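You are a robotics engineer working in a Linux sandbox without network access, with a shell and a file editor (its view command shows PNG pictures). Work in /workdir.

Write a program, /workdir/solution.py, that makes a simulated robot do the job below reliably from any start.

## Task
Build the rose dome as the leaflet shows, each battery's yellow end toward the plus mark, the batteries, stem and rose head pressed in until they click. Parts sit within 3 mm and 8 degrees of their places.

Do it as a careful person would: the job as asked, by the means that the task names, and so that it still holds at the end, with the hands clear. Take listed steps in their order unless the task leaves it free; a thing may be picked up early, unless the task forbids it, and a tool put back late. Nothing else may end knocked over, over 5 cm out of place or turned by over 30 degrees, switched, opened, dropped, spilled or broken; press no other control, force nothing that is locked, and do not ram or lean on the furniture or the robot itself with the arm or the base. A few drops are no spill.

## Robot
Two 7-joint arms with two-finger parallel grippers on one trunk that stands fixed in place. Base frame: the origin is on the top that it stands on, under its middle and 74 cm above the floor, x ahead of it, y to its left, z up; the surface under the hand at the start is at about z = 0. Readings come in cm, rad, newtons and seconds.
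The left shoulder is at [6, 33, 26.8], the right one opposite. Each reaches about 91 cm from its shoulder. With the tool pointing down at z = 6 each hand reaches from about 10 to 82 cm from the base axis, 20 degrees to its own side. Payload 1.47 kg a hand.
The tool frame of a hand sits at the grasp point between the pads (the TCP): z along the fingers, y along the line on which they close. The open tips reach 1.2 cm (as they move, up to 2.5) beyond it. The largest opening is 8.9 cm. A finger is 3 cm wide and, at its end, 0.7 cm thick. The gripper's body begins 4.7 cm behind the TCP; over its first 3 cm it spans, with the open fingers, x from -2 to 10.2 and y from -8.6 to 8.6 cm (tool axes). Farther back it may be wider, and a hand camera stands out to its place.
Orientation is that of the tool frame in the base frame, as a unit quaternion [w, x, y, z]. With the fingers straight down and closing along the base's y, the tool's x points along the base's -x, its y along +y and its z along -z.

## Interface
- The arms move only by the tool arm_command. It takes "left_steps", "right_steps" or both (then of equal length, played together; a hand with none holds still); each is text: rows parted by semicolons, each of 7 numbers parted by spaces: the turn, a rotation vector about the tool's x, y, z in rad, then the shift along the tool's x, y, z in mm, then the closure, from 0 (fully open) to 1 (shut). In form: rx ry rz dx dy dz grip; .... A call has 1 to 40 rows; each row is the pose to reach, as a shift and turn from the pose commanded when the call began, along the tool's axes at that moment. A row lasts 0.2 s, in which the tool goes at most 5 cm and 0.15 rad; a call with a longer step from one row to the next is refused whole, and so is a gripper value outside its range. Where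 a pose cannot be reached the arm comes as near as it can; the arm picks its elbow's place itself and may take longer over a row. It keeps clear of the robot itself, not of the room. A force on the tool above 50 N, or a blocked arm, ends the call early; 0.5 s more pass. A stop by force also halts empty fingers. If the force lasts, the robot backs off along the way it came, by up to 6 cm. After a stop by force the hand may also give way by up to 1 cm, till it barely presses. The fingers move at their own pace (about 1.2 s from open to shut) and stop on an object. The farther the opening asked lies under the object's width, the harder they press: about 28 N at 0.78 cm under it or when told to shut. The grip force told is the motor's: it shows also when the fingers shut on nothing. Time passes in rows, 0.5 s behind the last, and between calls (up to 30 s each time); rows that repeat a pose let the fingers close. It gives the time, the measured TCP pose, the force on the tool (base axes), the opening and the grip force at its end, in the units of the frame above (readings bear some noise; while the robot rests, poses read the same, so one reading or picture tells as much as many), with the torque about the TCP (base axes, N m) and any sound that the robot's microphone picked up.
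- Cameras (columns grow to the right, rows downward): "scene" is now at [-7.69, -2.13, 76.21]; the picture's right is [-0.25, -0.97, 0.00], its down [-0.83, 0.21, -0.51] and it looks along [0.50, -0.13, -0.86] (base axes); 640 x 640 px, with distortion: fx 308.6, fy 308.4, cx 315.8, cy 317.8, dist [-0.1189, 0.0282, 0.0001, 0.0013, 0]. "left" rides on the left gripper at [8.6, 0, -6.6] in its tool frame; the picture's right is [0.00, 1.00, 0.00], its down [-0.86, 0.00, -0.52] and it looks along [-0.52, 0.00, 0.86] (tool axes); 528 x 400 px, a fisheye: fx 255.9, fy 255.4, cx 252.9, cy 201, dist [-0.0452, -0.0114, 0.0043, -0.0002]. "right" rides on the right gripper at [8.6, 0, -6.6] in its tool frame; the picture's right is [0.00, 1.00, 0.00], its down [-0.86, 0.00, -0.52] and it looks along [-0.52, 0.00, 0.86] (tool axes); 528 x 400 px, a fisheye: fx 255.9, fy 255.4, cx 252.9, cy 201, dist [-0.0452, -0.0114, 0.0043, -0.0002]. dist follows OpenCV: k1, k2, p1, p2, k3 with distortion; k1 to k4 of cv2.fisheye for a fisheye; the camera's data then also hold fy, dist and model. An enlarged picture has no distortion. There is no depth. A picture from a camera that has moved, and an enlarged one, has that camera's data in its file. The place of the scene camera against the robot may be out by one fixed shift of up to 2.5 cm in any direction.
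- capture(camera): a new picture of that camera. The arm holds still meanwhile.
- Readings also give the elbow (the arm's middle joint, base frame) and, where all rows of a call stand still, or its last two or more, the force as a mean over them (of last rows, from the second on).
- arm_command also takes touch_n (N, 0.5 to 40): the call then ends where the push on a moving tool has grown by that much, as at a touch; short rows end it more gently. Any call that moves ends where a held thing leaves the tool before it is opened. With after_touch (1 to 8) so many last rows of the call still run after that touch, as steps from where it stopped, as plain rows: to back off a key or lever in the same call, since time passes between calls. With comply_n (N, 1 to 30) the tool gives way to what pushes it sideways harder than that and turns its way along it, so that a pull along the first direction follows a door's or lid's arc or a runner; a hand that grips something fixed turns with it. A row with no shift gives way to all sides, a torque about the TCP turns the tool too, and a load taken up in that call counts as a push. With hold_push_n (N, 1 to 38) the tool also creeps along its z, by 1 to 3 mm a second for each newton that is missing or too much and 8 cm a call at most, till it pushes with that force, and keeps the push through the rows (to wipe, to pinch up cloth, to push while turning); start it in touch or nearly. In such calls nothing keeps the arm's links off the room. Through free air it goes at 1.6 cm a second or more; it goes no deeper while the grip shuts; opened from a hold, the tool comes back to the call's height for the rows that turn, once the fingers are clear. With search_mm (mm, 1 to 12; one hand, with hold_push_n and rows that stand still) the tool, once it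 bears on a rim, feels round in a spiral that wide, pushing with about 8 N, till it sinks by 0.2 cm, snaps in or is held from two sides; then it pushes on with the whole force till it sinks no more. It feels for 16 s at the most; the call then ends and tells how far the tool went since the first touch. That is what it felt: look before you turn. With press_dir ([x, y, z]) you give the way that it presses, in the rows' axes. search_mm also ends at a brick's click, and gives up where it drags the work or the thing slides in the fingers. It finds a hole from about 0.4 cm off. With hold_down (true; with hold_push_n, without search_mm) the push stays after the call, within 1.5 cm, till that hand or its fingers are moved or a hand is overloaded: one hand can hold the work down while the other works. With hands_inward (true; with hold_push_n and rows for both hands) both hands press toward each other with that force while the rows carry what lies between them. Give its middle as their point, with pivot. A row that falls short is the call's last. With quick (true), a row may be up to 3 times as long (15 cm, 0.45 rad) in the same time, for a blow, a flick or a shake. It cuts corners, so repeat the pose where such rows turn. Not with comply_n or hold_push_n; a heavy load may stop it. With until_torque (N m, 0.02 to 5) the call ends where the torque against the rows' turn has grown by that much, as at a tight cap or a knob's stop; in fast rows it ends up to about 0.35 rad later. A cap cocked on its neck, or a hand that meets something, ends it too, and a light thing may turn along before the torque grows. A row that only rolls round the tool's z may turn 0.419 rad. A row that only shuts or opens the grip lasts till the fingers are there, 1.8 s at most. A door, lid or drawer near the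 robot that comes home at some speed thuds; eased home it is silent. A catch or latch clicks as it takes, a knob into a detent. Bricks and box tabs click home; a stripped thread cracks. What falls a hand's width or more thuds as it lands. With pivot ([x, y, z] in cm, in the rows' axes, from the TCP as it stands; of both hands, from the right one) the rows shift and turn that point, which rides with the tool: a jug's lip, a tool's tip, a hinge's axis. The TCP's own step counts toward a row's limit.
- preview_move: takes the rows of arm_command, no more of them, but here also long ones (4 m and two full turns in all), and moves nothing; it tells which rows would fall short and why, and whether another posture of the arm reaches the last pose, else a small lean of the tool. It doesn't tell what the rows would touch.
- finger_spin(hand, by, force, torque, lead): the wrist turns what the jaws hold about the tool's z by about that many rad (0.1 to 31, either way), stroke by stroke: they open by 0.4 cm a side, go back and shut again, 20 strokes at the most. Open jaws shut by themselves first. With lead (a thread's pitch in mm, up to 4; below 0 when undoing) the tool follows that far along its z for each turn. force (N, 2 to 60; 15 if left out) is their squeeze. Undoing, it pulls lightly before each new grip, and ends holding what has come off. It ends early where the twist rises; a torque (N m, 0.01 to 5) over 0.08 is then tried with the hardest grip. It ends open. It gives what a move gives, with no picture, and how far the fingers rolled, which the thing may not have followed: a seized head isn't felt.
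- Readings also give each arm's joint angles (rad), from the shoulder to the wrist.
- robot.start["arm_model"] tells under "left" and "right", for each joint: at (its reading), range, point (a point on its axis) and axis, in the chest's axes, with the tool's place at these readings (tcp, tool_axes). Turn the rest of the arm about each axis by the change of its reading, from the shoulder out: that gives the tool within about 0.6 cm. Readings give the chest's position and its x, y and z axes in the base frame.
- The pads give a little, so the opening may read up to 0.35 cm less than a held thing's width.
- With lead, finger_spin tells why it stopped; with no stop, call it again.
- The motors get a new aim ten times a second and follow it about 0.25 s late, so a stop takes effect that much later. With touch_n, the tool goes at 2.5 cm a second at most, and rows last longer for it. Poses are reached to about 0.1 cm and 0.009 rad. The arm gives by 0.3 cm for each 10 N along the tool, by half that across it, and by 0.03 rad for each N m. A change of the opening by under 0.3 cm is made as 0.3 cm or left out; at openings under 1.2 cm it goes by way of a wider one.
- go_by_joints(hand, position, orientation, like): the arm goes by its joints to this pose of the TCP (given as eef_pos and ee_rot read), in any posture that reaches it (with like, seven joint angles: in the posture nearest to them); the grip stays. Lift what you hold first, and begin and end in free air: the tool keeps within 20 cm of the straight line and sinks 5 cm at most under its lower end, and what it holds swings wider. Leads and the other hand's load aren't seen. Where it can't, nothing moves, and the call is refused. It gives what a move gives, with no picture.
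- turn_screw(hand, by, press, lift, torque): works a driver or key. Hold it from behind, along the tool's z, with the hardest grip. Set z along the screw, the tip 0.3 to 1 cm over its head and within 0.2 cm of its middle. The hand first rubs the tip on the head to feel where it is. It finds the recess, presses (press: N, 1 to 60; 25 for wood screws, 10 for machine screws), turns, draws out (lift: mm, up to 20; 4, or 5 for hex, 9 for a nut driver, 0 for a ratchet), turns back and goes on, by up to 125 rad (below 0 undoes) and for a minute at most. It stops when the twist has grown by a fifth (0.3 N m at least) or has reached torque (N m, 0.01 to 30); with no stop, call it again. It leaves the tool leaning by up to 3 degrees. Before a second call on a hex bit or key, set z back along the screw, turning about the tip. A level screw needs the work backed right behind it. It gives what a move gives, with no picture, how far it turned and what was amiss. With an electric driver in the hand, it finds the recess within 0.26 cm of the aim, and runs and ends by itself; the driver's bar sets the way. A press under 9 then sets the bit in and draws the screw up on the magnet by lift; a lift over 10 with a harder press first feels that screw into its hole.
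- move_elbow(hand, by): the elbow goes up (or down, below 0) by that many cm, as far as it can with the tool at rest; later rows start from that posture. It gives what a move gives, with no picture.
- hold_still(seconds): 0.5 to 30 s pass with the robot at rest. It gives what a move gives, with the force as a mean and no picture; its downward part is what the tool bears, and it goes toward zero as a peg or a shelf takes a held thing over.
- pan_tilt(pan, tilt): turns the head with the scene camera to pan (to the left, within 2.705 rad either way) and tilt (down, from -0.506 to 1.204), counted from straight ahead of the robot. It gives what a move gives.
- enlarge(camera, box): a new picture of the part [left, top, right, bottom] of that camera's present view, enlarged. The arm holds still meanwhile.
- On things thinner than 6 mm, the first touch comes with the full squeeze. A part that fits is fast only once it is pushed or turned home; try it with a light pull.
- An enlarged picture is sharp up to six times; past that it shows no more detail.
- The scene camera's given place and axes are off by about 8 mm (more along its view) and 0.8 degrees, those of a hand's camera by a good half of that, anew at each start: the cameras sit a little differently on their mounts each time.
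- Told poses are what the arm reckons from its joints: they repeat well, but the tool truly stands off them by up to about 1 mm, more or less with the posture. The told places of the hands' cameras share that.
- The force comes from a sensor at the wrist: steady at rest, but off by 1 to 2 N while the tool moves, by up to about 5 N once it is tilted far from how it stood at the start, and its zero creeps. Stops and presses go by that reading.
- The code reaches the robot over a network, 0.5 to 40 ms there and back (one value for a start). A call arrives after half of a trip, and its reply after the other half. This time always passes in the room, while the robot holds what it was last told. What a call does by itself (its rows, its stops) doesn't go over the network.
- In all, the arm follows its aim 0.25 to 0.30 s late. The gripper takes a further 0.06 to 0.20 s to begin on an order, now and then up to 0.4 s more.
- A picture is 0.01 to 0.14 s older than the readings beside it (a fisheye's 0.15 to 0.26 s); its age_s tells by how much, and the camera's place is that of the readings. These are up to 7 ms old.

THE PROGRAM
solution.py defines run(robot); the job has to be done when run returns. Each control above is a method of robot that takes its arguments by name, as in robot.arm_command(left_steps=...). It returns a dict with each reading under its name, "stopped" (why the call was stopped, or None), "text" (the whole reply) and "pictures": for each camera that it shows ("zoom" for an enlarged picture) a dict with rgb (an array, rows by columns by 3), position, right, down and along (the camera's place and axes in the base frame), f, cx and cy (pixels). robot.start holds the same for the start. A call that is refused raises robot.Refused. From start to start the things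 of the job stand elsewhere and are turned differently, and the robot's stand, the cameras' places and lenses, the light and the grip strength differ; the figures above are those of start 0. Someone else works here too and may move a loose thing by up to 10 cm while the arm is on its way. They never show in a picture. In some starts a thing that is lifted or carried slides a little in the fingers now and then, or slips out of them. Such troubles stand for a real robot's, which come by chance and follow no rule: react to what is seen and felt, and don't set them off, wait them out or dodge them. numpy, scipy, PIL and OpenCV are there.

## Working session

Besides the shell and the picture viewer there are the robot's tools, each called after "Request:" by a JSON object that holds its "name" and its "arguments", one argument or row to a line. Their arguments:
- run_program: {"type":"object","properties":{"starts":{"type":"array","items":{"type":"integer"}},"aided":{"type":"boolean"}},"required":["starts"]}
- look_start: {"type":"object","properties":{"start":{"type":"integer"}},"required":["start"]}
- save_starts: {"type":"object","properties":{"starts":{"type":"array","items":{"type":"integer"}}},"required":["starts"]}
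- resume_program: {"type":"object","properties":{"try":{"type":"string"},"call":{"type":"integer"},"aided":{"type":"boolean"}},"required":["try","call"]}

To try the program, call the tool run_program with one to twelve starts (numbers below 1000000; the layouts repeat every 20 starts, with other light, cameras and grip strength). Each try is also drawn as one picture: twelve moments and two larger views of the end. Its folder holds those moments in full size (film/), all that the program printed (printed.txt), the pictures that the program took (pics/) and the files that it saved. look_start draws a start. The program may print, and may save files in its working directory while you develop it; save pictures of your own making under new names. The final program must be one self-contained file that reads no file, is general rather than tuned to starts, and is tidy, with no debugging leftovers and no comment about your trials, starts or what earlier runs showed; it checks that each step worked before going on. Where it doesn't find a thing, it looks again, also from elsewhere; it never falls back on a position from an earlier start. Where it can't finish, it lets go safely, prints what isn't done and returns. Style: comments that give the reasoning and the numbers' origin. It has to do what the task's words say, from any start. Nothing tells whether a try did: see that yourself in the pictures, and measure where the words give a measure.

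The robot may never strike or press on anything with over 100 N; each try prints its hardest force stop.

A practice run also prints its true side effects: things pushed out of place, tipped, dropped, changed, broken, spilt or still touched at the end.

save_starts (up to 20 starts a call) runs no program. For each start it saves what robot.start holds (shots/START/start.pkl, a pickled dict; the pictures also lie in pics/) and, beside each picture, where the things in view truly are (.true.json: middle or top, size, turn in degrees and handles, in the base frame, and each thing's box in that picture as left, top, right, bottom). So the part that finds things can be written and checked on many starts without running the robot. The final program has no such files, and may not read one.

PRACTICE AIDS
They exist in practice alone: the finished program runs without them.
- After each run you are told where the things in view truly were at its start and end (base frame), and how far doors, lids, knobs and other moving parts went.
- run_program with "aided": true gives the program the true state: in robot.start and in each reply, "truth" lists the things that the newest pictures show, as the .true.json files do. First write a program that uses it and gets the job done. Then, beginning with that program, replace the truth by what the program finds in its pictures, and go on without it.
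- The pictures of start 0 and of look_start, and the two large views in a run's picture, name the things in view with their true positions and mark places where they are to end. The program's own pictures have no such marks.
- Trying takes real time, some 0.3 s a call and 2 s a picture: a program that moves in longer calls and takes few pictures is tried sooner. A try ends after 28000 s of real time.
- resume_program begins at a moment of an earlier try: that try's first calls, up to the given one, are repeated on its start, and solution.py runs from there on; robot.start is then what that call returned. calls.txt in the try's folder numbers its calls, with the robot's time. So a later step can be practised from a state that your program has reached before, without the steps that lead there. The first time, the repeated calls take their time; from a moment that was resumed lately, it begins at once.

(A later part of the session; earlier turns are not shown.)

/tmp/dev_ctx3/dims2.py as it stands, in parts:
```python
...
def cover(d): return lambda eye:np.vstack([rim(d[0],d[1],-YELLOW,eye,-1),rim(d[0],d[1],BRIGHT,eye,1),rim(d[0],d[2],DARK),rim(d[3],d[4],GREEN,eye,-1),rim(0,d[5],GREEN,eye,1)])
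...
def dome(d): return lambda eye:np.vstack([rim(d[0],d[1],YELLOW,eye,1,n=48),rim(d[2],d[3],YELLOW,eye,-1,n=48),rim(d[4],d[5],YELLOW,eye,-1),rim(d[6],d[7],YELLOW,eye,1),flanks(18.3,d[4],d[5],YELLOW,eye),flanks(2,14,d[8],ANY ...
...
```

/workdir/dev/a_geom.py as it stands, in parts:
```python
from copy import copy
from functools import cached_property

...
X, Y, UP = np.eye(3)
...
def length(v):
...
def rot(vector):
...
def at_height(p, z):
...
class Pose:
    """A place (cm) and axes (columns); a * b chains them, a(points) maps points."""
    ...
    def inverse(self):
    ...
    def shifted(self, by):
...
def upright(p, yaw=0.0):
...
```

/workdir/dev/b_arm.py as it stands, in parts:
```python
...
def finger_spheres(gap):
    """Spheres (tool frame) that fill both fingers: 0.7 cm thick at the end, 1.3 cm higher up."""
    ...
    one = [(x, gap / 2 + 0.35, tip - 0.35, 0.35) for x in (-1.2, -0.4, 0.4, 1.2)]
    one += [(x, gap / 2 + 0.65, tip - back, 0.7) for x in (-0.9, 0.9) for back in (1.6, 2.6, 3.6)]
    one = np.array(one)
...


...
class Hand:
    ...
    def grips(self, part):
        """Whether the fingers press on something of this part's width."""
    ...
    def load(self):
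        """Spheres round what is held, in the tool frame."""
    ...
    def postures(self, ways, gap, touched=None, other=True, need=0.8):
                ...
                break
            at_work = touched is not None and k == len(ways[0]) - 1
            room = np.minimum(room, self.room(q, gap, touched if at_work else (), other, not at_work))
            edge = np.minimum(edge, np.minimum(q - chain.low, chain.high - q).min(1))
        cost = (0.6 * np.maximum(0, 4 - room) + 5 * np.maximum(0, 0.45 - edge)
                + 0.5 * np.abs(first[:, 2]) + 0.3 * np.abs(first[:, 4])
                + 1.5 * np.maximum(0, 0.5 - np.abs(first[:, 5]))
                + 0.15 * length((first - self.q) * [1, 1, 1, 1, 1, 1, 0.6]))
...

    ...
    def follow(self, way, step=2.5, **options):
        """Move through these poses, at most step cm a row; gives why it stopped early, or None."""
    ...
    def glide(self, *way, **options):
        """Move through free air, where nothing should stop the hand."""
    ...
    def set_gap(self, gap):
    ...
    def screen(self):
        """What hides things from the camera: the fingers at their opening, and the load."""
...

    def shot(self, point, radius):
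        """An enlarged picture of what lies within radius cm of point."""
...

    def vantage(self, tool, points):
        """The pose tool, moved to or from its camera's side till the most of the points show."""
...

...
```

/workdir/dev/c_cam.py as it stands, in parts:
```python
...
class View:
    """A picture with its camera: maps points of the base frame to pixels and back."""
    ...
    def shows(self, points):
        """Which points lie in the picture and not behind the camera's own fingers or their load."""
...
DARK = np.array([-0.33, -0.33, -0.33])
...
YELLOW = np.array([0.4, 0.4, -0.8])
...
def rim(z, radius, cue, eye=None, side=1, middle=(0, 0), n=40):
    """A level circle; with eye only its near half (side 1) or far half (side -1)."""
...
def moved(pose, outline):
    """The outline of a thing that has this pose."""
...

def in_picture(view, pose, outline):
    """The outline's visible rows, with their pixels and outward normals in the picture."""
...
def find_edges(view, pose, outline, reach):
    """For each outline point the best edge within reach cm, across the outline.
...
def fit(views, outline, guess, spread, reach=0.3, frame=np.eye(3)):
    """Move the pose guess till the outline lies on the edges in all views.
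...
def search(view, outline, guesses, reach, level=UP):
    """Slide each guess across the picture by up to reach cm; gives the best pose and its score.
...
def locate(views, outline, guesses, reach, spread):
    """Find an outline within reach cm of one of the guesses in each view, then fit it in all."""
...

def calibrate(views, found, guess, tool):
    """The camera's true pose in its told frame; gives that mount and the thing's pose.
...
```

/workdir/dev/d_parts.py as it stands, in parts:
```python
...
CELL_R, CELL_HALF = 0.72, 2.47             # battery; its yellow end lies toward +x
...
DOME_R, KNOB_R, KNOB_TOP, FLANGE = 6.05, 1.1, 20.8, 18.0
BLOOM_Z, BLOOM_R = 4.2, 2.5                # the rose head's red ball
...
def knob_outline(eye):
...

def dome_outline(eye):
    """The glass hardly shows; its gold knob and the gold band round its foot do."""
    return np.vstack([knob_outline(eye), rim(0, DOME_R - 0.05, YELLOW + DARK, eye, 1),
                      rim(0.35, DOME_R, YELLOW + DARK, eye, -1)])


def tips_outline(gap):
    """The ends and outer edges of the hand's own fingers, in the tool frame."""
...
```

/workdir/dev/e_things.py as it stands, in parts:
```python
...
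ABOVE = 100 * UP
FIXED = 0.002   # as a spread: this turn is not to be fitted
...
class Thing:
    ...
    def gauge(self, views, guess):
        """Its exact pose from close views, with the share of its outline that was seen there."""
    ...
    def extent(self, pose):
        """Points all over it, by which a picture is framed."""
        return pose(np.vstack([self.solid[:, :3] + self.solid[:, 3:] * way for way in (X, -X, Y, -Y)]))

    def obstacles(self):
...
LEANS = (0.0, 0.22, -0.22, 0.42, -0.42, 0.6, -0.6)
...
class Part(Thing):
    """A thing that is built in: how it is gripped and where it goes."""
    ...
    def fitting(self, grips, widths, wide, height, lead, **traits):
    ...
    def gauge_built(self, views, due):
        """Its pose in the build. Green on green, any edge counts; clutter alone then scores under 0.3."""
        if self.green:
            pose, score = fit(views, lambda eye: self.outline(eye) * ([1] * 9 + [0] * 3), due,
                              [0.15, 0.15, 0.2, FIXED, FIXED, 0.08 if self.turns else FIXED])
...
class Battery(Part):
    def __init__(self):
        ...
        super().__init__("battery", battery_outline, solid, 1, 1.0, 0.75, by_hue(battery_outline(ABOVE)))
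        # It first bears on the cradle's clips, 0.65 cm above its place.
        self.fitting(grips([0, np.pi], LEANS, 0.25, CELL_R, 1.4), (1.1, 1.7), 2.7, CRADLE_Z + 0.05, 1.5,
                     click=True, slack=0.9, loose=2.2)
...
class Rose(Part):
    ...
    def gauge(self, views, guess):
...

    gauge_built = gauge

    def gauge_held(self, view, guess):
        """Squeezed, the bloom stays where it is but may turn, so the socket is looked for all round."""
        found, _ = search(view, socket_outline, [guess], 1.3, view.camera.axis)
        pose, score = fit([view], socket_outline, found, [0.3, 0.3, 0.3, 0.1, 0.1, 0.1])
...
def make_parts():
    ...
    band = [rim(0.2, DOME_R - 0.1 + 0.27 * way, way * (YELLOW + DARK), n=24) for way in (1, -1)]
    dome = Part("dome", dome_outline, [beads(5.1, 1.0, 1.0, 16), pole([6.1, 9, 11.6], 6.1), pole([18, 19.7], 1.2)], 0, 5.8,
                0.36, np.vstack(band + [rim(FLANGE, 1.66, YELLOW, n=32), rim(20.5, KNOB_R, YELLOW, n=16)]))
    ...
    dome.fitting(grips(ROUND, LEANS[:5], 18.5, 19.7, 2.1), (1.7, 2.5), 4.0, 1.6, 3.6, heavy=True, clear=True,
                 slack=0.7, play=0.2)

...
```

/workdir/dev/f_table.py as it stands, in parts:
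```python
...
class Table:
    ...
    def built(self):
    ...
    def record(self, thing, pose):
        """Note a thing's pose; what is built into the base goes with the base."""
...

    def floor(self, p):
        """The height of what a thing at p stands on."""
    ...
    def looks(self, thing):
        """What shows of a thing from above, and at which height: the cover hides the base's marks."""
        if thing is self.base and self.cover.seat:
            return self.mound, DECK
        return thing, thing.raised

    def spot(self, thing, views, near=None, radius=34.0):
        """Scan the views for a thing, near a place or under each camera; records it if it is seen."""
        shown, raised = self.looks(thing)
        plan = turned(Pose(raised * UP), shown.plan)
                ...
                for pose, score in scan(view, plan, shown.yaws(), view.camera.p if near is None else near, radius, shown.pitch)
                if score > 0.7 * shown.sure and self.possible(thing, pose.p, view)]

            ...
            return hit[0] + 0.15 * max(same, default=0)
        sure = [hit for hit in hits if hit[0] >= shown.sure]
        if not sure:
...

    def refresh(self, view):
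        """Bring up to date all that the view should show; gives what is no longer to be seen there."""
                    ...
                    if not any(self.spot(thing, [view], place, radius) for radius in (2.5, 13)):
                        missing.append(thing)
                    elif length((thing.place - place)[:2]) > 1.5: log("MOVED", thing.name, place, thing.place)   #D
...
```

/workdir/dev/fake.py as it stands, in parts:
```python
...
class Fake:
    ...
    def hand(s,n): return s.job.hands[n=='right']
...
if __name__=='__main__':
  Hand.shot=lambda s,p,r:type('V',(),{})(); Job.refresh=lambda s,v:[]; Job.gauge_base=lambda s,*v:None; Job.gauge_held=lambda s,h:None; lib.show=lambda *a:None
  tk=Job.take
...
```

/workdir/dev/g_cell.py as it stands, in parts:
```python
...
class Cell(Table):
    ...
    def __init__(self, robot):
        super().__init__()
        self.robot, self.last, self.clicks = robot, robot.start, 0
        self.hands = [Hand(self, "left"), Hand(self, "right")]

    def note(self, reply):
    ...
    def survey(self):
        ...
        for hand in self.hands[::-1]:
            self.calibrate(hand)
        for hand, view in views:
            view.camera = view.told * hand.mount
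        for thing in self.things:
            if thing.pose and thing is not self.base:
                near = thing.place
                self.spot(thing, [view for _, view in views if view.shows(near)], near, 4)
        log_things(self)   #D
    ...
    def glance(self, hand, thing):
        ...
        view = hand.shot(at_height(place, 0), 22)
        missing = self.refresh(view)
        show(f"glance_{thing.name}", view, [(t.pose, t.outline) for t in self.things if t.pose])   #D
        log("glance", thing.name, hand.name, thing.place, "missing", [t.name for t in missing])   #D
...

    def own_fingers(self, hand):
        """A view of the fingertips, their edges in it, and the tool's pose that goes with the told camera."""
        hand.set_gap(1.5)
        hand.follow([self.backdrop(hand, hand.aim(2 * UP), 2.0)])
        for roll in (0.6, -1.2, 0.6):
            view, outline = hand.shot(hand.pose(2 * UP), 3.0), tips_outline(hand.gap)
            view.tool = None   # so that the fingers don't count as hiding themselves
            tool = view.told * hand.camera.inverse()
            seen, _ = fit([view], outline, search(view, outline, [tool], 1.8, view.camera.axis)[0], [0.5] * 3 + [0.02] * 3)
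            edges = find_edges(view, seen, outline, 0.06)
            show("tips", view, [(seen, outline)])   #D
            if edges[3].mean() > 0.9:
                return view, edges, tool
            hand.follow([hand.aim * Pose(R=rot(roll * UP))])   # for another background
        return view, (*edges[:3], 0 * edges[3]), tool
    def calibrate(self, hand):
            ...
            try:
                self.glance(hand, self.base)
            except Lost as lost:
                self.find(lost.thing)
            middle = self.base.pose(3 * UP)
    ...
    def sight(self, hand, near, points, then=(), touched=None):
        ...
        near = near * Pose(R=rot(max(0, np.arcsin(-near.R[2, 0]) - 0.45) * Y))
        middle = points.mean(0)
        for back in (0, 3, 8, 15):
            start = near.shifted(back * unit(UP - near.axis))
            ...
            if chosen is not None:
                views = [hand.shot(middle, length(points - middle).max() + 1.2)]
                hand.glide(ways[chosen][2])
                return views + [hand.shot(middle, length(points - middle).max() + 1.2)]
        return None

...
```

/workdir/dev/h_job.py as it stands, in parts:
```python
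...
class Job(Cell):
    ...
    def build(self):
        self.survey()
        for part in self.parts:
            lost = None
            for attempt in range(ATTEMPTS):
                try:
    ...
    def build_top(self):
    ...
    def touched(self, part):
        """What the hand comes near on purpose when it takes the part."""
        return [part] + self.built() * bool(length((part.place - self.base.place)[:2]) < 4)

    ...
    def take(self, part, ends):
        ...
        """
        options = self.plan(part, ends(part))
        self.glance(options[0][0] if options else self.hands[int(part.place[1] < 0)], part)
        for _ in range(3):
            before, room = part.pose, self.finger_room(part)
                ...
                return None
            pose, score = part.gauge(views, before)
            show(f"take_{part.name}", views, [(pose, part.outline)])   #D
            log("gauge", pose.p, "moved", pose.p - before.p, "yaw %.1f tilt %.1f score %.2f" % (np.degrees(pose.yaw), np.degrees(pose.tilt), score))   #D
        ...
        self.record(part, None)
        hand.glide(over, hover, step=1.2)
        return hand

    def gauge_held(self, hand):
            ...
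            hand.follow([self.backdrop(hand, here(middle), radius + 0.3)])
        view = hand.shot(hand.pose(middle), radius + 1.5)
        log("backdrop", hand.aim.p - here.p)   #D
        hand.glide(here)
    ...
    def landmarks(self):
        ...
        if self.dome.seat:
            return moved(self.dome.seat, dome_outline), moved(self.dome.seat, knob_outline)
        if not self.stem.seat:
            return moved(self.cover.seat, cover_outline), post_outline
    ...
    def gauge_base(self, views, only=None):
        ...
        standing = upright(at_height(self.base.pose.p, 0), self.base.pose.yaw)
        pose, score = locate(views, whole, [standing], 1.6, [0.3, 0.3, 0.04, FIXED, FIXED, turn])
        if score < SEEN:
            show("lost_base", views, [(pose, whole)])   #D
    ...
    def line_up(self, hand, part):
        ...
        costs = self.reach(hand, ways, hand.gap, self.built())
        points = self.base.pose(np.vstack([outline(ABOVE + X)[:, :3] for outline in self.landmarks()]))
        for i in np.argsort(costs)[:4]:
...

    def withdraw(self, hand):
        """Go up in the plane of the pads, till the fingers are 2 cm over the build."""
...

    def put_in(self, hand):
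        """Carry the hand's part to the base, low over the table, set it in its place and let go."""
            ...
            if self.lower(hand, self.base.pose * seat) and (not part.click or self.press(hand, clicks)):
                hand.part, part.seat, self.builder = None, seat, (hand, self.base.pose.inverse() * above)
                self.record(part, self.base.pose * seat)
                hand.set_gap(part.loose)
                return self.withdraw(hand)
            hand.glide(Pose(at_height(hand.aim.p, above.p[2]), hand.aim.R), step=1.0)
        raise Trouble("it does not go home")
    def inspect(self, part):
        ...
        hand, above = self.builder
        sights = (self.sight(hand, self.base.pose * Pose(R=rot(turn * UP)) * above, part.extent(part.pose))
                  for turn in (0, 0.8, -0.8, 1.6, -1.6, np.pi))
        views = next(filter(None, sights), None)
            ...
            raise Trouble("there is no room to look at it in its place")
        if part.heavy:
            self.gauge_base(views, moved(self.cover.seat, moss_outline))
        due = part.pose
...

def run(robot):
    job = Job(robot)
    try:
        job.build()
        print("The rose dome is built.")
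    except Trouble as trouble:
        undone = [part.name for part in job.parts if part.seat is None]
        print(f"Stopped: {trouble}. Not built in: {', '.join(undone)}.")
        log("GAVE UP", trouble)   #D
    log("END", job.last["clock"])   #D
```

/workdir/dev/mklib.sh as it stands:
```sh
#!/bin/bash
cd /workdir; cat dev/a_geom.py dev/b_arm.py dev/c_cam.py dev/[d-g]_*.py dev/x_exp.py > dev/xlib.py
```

View /tmp/a.png

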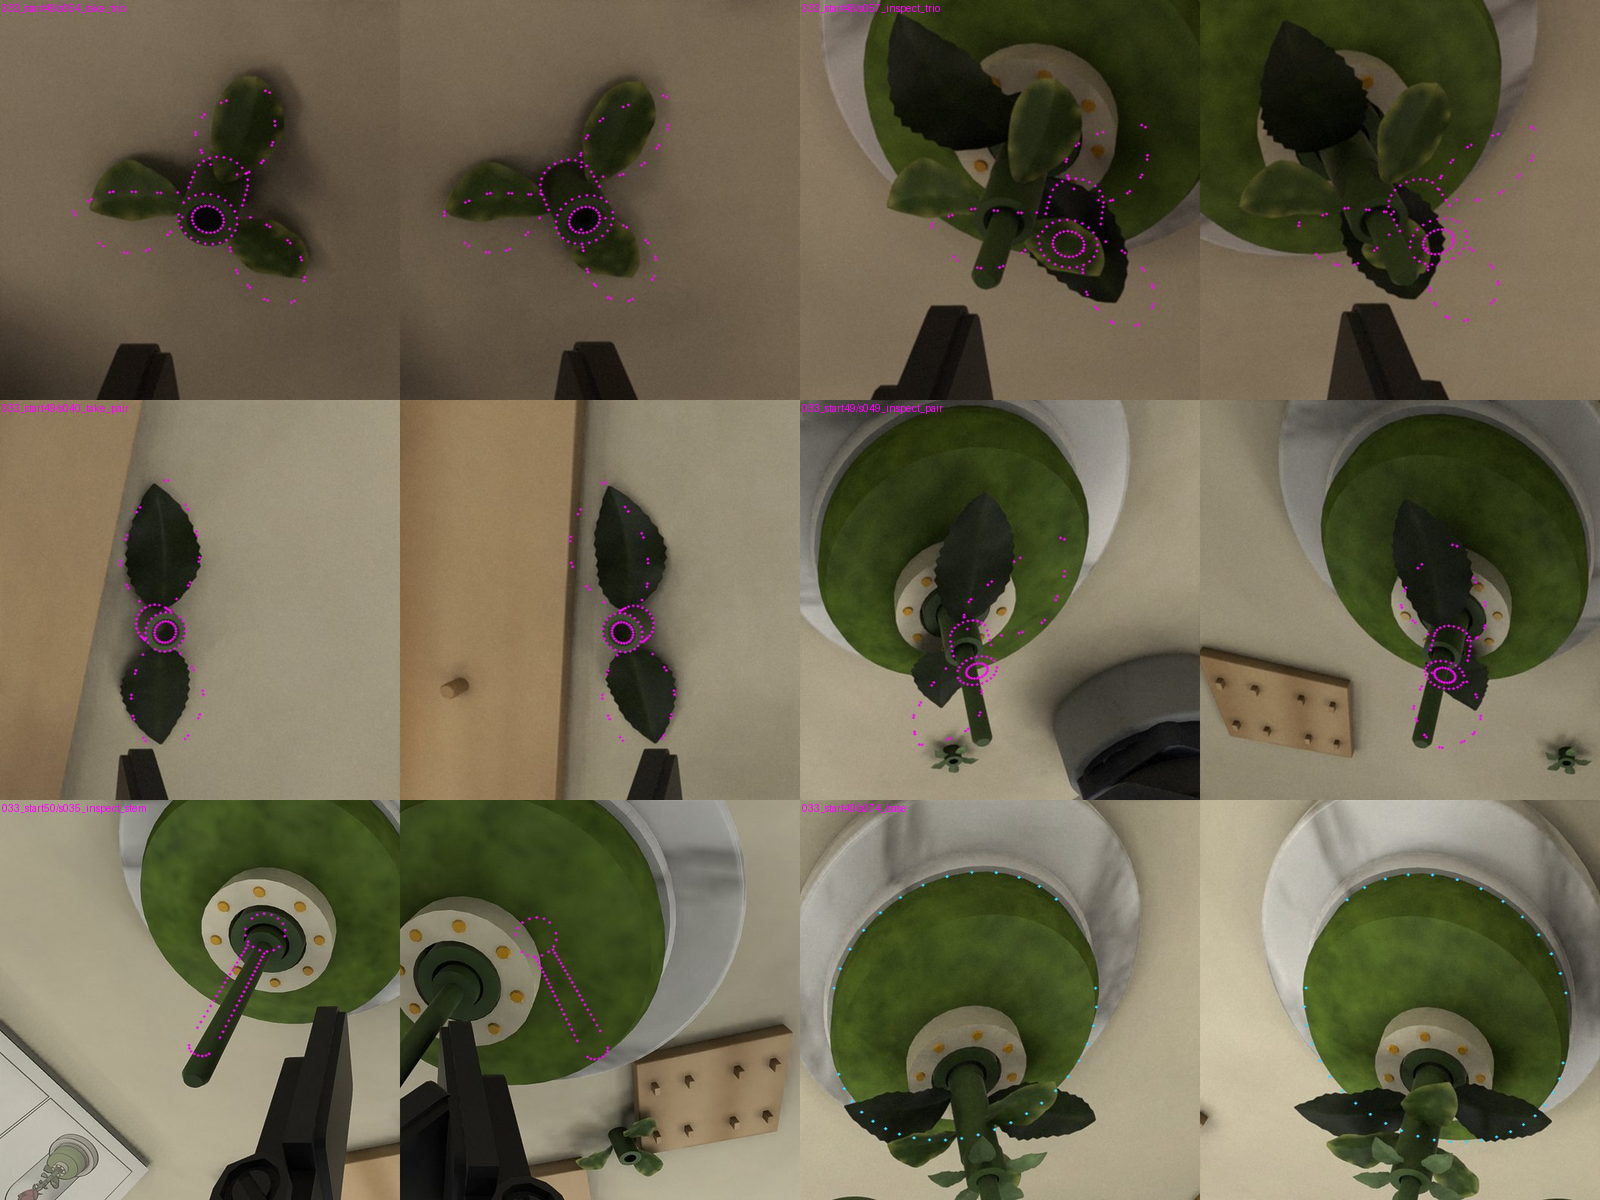

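```bash
cd /workdir
cat > /tmp/e.py <<'E'
import sys; sys.path.insert(0,'dev'); from ed import *
sub('b_arm.py','''            at_work = touched is not None and k == len(ways[0]) - 1
            room = np.minimum(room, self.room(q, gap, touched if at_work else (), other, not at_work))
''','''            at_work = touched is not None and k == len(ways[0]) - 1
            # Steps in between count too: a thing as thin as the stem fits between two poses.
            for share in (1,) if at_work or not k else (1 / 3, 2 / 3, 1):
                room = np.minimum(room, self.room(before[ok] + share * (q - before[ok]), gap,
                                                  touched if at_work else (), other, not at_work))
''')
cut('b_arm.py','    def shot(self','    def vantage','''    def shot(self, points, margin):
        """An enlarged picture of these points and what lies within margin cm of them."""
        # A picture is up to 0.26 s older than its readings, so the arm has to have come to rest.
        self.cell.note(self.robot.hold_still(seconds=0.5))
        tool, points = self.pose, np.atleast_2d(points)
        camera = tool * self.camera * self.mount
        pixels = self.lens.pixels(points, camera)
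        rims = self.lens.focal[0] * np.arctan(margin / length(points - camera.p))[:, None]
        low, high = (pixels - rims).min(0), (pixels + rims).max(0)
        # Six times is the most that an enlargement gains.
        half = np.clip((high - low).max() / 2, self.lens.size[0] / 12, self.lens.size[1] / 2)
        middle = np.clip((low + high) / 2, half, self.lens.size - half)
        box = [int(v) for v in (*(middle - half), *(middle + half))]
        picture = self.robot.enlarge(camera=self.name, box=box)["pictures"]["zoom"]
        return View(picture, self.mount, tool, *self.screen())

''')
sub('g_cell.py','''        middle = points.mean(0)
        for back''','''        for back''')
sub('g_cell.py','''                views = [hand.shot(middle, length(points - middle).max() + 1.2)]
                hand.glide(ways[chosen][2])
                return views + [hand.shot(middle, length(points - middle).max() + 1.2)]
''','''                views = [hand.shot(points, 1.3)]
                hand.glide(ways[chosen][2])
                return views + [hand.shot(points, 1.3)]
''')
cut('g_cell.py','    def own_fingers','    def calibrate','''    def own_fingers(self, hand):
        """A view of the fingertips, their edges in it, and the tool's pose that goes with the told camera."""
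        hand.set_gap(1.5)
        hand.follow([self.backdrop(hand, hand.aim(2 * UP), 2.0)])
        view, outline = hand.shot(hand.pose(2 * UP), 3.0), tips_outline(hand.gap)
        view.tool = None   # so that the fingers don't count as hiding themselves
        tool = view.told * hand.camera.inverse()
        guesses = [tool.shifted(by * view.camera.axis) for by in np.linspace(-1.8, 1.8, 13)]
        seen, _ = fit([view], outline, search(view, outline, guesses, 1.8, view.camera.axis)[0], [0.5] * 3 + [0.02] * 3)
        *edges, weights = find_edges(view, seen, outline, 0.06)
        show("tips", view, [(seen, outline)])   #D
        return view, (*edges, weights * (weights.mean() > 0.85)), tool

''')
sub('g_cell.py','''        missing = self.refresh(view)
''','''        # Small things are easily mixed up as long as the cameras are not calibrated.
        missing = self.refresh(view, self.things[1:] if self.calibrated else [self.base, self.dome])
''')
sub('g_cell.py','''            self.calibrate(hand)
''','''            self.calibrate(hand)
        self.calibrated = True
''')
sub('g_cell.py','''robot, robot.start, 0
''','''robot, robot.start, 0
        self.calibrated = False
''')
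sub('g_cell.py','''            if thing.pose and thing is not self.base:
                near = thing.place
                self.spot(thing, [view for _, view in views if view.shows(near)], near, 4)''','''            if thing.pose and thing is not self.base:
                near = thing.place
                self.spot(thing, [view for _, view in views if view.shows(near)], near, 4, 0.8)''')
sub('f_table.py','''near=None, radius=34.0):
        """Scan the views for a thing, near a place or under each camera; records it if it is seen."""
''','''near=None, radius=34.0, strict=1.0):
        """Scan the views for a thing, near a place or under each camera; records it if it is seen."""
''')
sub('f_table.py','if score > 0.7 * shown.sure and','if score > 0.6 * shown.sure and')
sub('f_table.py','hit[0] >= shown.sure]','hit[0] >= strict * shown.sure]')
cut('f_table.py','    def refresh(','                        missing.append','''    def refresh(self, view, things):
        """Bring up to date those things that the view should show; gives what is no longer to be seen."""
        missing = []
        for thing in things:
            if thing.pose and (thing is self.base or not self.on_base(thing)):
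                shown, raised = self.looks(thing)
                place = thing.place
                if view.shows(upright(at_height(place, raised), thing.pose.yaw)(shown.plan[:, :3])).mean() > 0.85:
                    # Someone may have moved it by up to 10 cm; if not, a fainter trace in its place will do.
                    if not any(self.spot(thing, [view], place, *how) for how in ((2.5,), (13,), (1.5, 0.65))):
''')
sub('f_table.py','''    def floor(self, p):''','''    def on_base(self, thing):
        return bool(self.base.pose) and length((thing.place - self.base.place)[:2]) < 4

    def floor(self, p):''')
sub('f_table.py','''        if thing is self.base and self.cover.seat:
''','''        if thing is self.base and self.dome.seat:
            return self.dome, self.dome.height
        if thing is self.base and self.cover.seat:
''')
sub('e_things.py','''        # It first bears on the cradle's clips, 0.65 cm above its place.
        self.fitting(grips([0, np.pi], LEANS, 0.25, CELL_R, 1.4)''','''        # The fingers have to fit between the cradle's lugs, 3.4 cm apart and 1.1 cm above its foot.
        # It first bears on the clips, 0.65 cm above its place.
        self.fitting(grips([0, np.pi], LEANS, 0.25, 1.1, 1.4)''')
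# dome: taken by its knob, placed by its foot
sub('d_parts.py','''def dome_outline(eye):
    """The glass hardly shows; its gold knob and the gold band round its foot do."""
    return np.vstack([knob_outline(eye), rim(0, DOME_R - 0.05, YELLOW + DARK, eye, 1),
                      rim(0.35, DOME_R, YELLOW + DARK, eye, -1)])
''','''def band_outline(eye):
    """The dome's glass hardly shows; the gold band round its foot does."""
    return np.vstack([rim(0, DOME_R - 0.05, YELLOW + DARK, eye, 1, n=64), rim(0.35, DOME_R, YELLOW + DARK, eye, -1, n=64)])
''')
sub('e_things.py','Part("dome", dome_outline','Part("dome", knob_outline')
sub('e_things.py','slack=0.7, play=0.2)','slack=0.7, play=0.25, held_outline=band_outline)')
sub('e_things.py','''        """Points all over it, by which a picture is framed."""
        return pose(np.vstack([self.solid[:, :3] + self.solid[:, 3:] * way for way in (X, -X, Y, -Y)]))
''','''        """Points all over what is measured of it, by which a picture is framed."""
        return pose(all_round(self.outline))
''')
sub('e_things.py','''        if self.green:
            pose, score = fit(''','''        if self.clear:
            return locate(views, band_outline, [due], 1.2, [0.3, 0.3, 0.02, FIXED, FIXED, FIXED])
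        if self.green:
            pose, score = fit(''')
sub('e_things.py','''    gauge_built = gauge
''','''    gauge_built = gauge

    def extent(self, pose):
        return pose(np.vstack([np.zeros(3), self.middle + BLOOM_R * np.vstack([np.eye(3), -np.eye(3)])]))
''')
sub('c_cam.py','''def in_picture(''','''def all_round(outline):
    """The points of an outline, seen from above and from four sides."""
    return np.vstack([outline(100 * UP + 60 * way)[:, :3] for way in (X, Y, -X, -Y)])


def in_picture(''')
sub('h_job.py','''            return moved(self.dome.seat, dome_outline), moved(self.dome.seat, knob_outline)
''','''            return (moved(self.dome.seat, knob_outline),) * 2
''')
sub('h_job.py','''np.vstack([outline(ABOVE + X)[:, :3] for outline in self.landmarks()])''','''np.vstack([all_round(outline) for outline in self.landmarks()])''')
sub('h_job.py','''        pose, score = locate(views, whole, [standing], 1.6, [0.3, 0.3, 0.04, FIXED, FIXED, turn])
        if score < SEEN:''','''        pose, score = locate(views, whole, [standing], 1.6, [0.3, 0.3, 0.04, FIXED, FIXED, turn])
        if score < 0.7 * SEEN:   # the build itself hides much of it''')
sub('h_job.py','''        view = hand.shot(hand.pose(middle), radius + 1.5)
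''','''        view = hand.shot(hand.pose(points), 1.5)
''')
sub('h_job.py','''        return [part] + self.built() * bool(length((part.place - self.base.place)[:2]) < 4)''','''        return [part] + self.built() * self.on_base(part)''')
sub('h_job.py','''        options = self.plan(part, ends(part))
        self.glance(options[0][0] if options else self.hands[int(part.place[1] < 0)], part)
''','''        on_base = self.on_base(part)
        if not on_base:
            options = self.plan(part, ends(part))
            self.glance(options[0][0] if options else self.hands[int(part.place[1] < 0)], part)
''')
sub('h_job.py','''            pose, score = part.gauge(views, before)
''','''            pose, score = part.gauge_built(views, before) if on_base and part.green else part.gauge(views, before)
''')
sub('h_job.py','''        hand.glide(over, hover, step=1.2)
        return hand
''','''        if on_base:
            hand.glide(tool.shifted((self.build_top() + 2 - self.origin.p[2]) * UP), step=1.2)
        else:
            hand.glide(over, hover, step=1.2)
        return hand
''')
cut('h_job.py','    def withdraw(','    def put_in(','''    def withdrawn(self, hand):
        """The tool's pose raised in the plane of the pads, till the fingers are 2 cm over the build."""
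        across = hand.aim.R[:, 1]
        way = UP - across * across[2]
        lowest = hand.aim(finger_spheres(hand.gap)[:, :3])[:, 2].min() - 0.35
        return hand.aim.shifted(max(self.build_top() + 2 - lowest, 0) * way / way[2])

''')
sub('h_job.py','''                hand.part, part.seat, self.builder = None, seat, (hand, self.base.pose.inverse() * above)
                self.record(part, self.base.pose * seat)
                hand.set_gap(part.loose)
                return self.withdraw(hand)
''','''                hand.part, part.seat = None, seat
                self.record(part, self.base.pose * seat)
                self.builder = hand, self.base.pose.inverse() * self.withdrawn(hand)
                hand.set_gap(part.loose)
                return hand.glide(self.withdrawn(hand), step=1.5)
''')
sub('h_job.py','''        sights = (self.sight(hand, self.base.pose * Pose(R=rot(turn * UP)) * above, part.extent(part.pose))
''','''        points = part.pose(all_round(band_outline)) if part is self.dome else part.extent(part.pose)
        sights = (self.sight(hand, self.base.pose * Pose(R=rot(turn * UP)) * above, points)
''')
sub('h_job.py','''        if part.heavy:
            self.gauge_base''','''        if part is self.dome:   # both edges in the same pictures: the camera's errors cancel
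            self.gauge_base''')
sub('h_job.py','''        self.glance(hand, self.base)

''','''        if part is not self.parts[-1]:
            self.glance(hand, self.base)

''')
sub('h_job.py','''        self.survey()
        for part in self.parts:
            lost = None
''','''        if not resumed(self):   #D
            self.survey()   #D
        self.survey()   #F
        for part in self.parts:
            if part.seat: continue   #D
            checkpoint(self, part)   #D
            lost = None
''')
cut('h_job.py','def run(robot)','    log("END"','''def run(robot):
    job = Job(robot)
    try:
        job.build()
    except (Trouble, robot.Refused) as trouble:
        print(f"Stopped: {trouble}.")
        log("GAVE UP", trouble)   #D
    job.stand_back()
    undone = [part.name for part in job.parts if part.seat is None]
    print(f"Not built in: {', '.join(undone)}." if undone else "The rose dome is built.")
''')
sub('h_job.py','''

def run(robot)''','''
    def stand_back(self):
        """Leave both hands empty and out at the sides."""
        for step in (self.let_go, self.let_go, *(partial(self.park, hand) for hand in self.hands)):
            try:
                step()
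            except (Trouble, self.robot.Refused) as trouble:
                print(f"While standing back: {trouble}.")


def run(robot)''')
sub('a_geom.py','import cached_property','import cached_property, partial')
sub('fake.py','lambda s,v:[]','lambda s,*v:[]')
E
python3 /tmp/e.py
cat >> dev/y_dev.py <<'E'
def _pp(p): return p and (p.p,p.R)
def checkpoint(j,part):
    k=j.parts.index(part)
    pickle.dump(dict(clock=j.last['clock'],yaw=j.base_yaw,things=[(_pp(t.pose),_pp(t.seat),t.last_place) for t in j.things],
        hands=[(_pp(h.mount),_pp(h.camera),_pp(h.aim),h.closure) for h in j.hands]),open(f'cp{k}.pkl','wb'))
def resumed(j):
    import glob,os
    if j.last['clock']<1: return False
    d=pickle.load(open('/workdir/resume.pkl','rb')); P=lambda x:x and Pose(*x)
    for t,(a,b,c) in zip(j.things,d['things']): t.pose,t.seat,t.last_place=P(a),P(b),c
    for h,(a,b,c,e) in zip(j.hands,d['hands']): h.mount,h.camera,h.aim,h.closure=P(a),P(b),P(c),e
    j.base_yaw=d['yaw']; j.blind=False; j.calibrated=True; return True
E
cat > dev/resume.py <<'E'
# python3 dev/resume.py runs/NNN_startS k  -> call number to resume at for part k; writes resume.pkl
import sys,pickle,shutil,re
d,k=sys.argv[1:3]; shutil.copy(f'{d}/cp{k}.pkl','/workdir/resume.pkl'); c=pickle.load(open(f'{d}/cp{k}.pkl','rb'))['clock']
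print(c); print(*[l[:100] for l in open(d+'/calls.txt') if (m:=re.search(r'(\d+\.\d+)',l)) and abs(float(m.group(1))-c)<1.5])
E
cat > dev/mk.sh <<'E'
#!/bin/bash
# dev build (with logging) -> solution.py and dev/lib.py; "mk.sh final" strips the dev lines (#D); #F lines are final-only
cd /workdir
if [ "$1" = final ]; then cat dev/[a-h]_*.py | grep -v '#D$' | sed 's/   #F$//' > solution.py; else cat dev/[a-h]_*.py dev/y_dev.py | grep -v '#F$' > dev/lib.py; cp dev/lib.py solution.py; fi
python3 -c "import solution"; wc -l solution.py
E
head -5 runs/033_start40/calls.txt | cut -c1-150; dev/mk.sh && export OMP_NUM_THREADS=1 && (python3 dev/fake.py 0 2 4 6 9 > /tmp/f1.txt 2>&1 & python3 dev/fake.py 10 12 14 15 18 >/tmp/f2.txt 2>&1; wait; cat /tmp/f1.txt /tmp/f2.txt)
```

```text
1 1.1 s arm_command
2 1.9 s arm_command
3 4.4 s go_by_joints
4 6.8 s go_by_joints
5 8.6 s go_by_joints
2107 solution.py
Traceback (most recent call last):
  File "/workdir/dev/fake.py", line 55, in <module>
    try: j.build_in(p); out.append([h for h in j.hands if h.pose.p[0]>0][0].name[0])
         ~~~~~~~~~~^^^
  File "/workdir/dev/lib.py", line 1721, in build_in
    hand = self.take(part, self.ways_in)
  File "/workdir/dev/fake.py", line 44, in take
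    def take(s,p,e): s.robot.part=p; return tk(s,p,e)
                                            ~~^^^^^^^
  File "/workdir/dev/lib.py", line 1814, in take
    options = self.plan(part, ends(part))
  File "/workdir/dev/lib.py", line 1792, in plan
    room = self.finger_room(part, ignore)
  File "/workdir/dev/lib.py", line 1786, in finger_room
    return room_left(spheres, self.obstacles(self.touched(part) + list(ignore)))
                                             ~~~~~~~~~~~~^^^^^^
  File "/workdir/dev/lib.py", line 1778, in touched
    return [part] + self.built() * self.on_base(part)
                    ~~~~~~~~~~~~~^~~~~~~~~~~~~~~~~~~~
TypeError: can't multiply sequence by non-int of type 'numpy.bool'
Traceback (most recent call last):
  File "/workdir/dev/fake.py", line 55, in <module>
    try: j.build_in(p); out.append([h for h in j.hands if h.pose.p[0]>0][0].name[0])
         ~~~~~~~~~~^^^
  File "/workdir/dev/lib.py", line 1721, in build_in
    hand = self.take(part, self.ways_in)
  File "/workdir/dev/fake.py", line 44, in take
    def take(s,p,e): s.robot.part=p; return tk(s,p,e)
                                            ~~^^^^^^^
  File "/workdir/dev/lib.py", line 1814, in take
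    options = self.plan(part, ends(part))
  File "/workdir/dev/lib.py", line 1792, in plan
    room = self.finger_room(part, ignore)
  File "/workdir/dev/lib.py", line 1786, in finger_room
    return room_left(spheres, self.obstacles(self.touched(part) + list(ignore)))
                                             ~~~~~~~~~~~~^^^^^^
  File "/workdir/dev/lib.py", line 1778, in touched
    return [part] + self.built() * self.on_base(part)
                    ~~~~~~~~~~~~~^~~~~~~~~~~~~~~~~~~~
TypeError: can't multiply sequence by non-int of type 'numpy.bool'
```

```bash
cd /workdir && ls && ls dev && wc -l dev/*.py
```

```text
dev
dev_bak_032
pics
runs
shots
solution.py
start0
sv
__pycache__
a_geom.py
b_arm.py
c_cam.py
cal0.py
d_parts.py
dims.py
dims2.py
e_things.py
ed.py
f_table.py
fake.py
g_cell.py
h_job.py
held_test.py
leaf0.py
lib.py
lib0.py
mk.sh
mklib.sh
mkx.sh
mont.py
mosaic.py
resume.py
rose0.py
scan0.py
scan1.py
sum.py
survey_prog.py
truth.py
x_exp.py
xlib.py
y_dev.py
   124 dev/a_geom.py
   417 dev/b_arm.py
   309 dev/c_cam.py
    30 dev/cal0.py
   159 dev/d_parts.py
    23 dev/dims.py
    17 dev/dims2.py
   354 dev/e_things.py
     4 dev/ed.py
   117 dev/f_table.py
    62 dev/fake.py
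   197 dev/g_cell.py
   388 dev/h_job.py
    15 dev/held_test.py
    48 dev/leaf0.py
  2107 dev/lib.py
    63 dev/lib0.py
    12 dev/mont.py
    12 dev/mosaic.py
     4 dev/resume.py
    38 dev/rose0.py
    36 dev/scan0.py
    22 dev/scan1.py
    26 dev/sum.py
   944 dev/survey_prog.py
     7 dev/truth.py
   175 dev/x_exp.py
  1392 dev/xlib.py
    43 dev/y_dev.py
  7145 total
```

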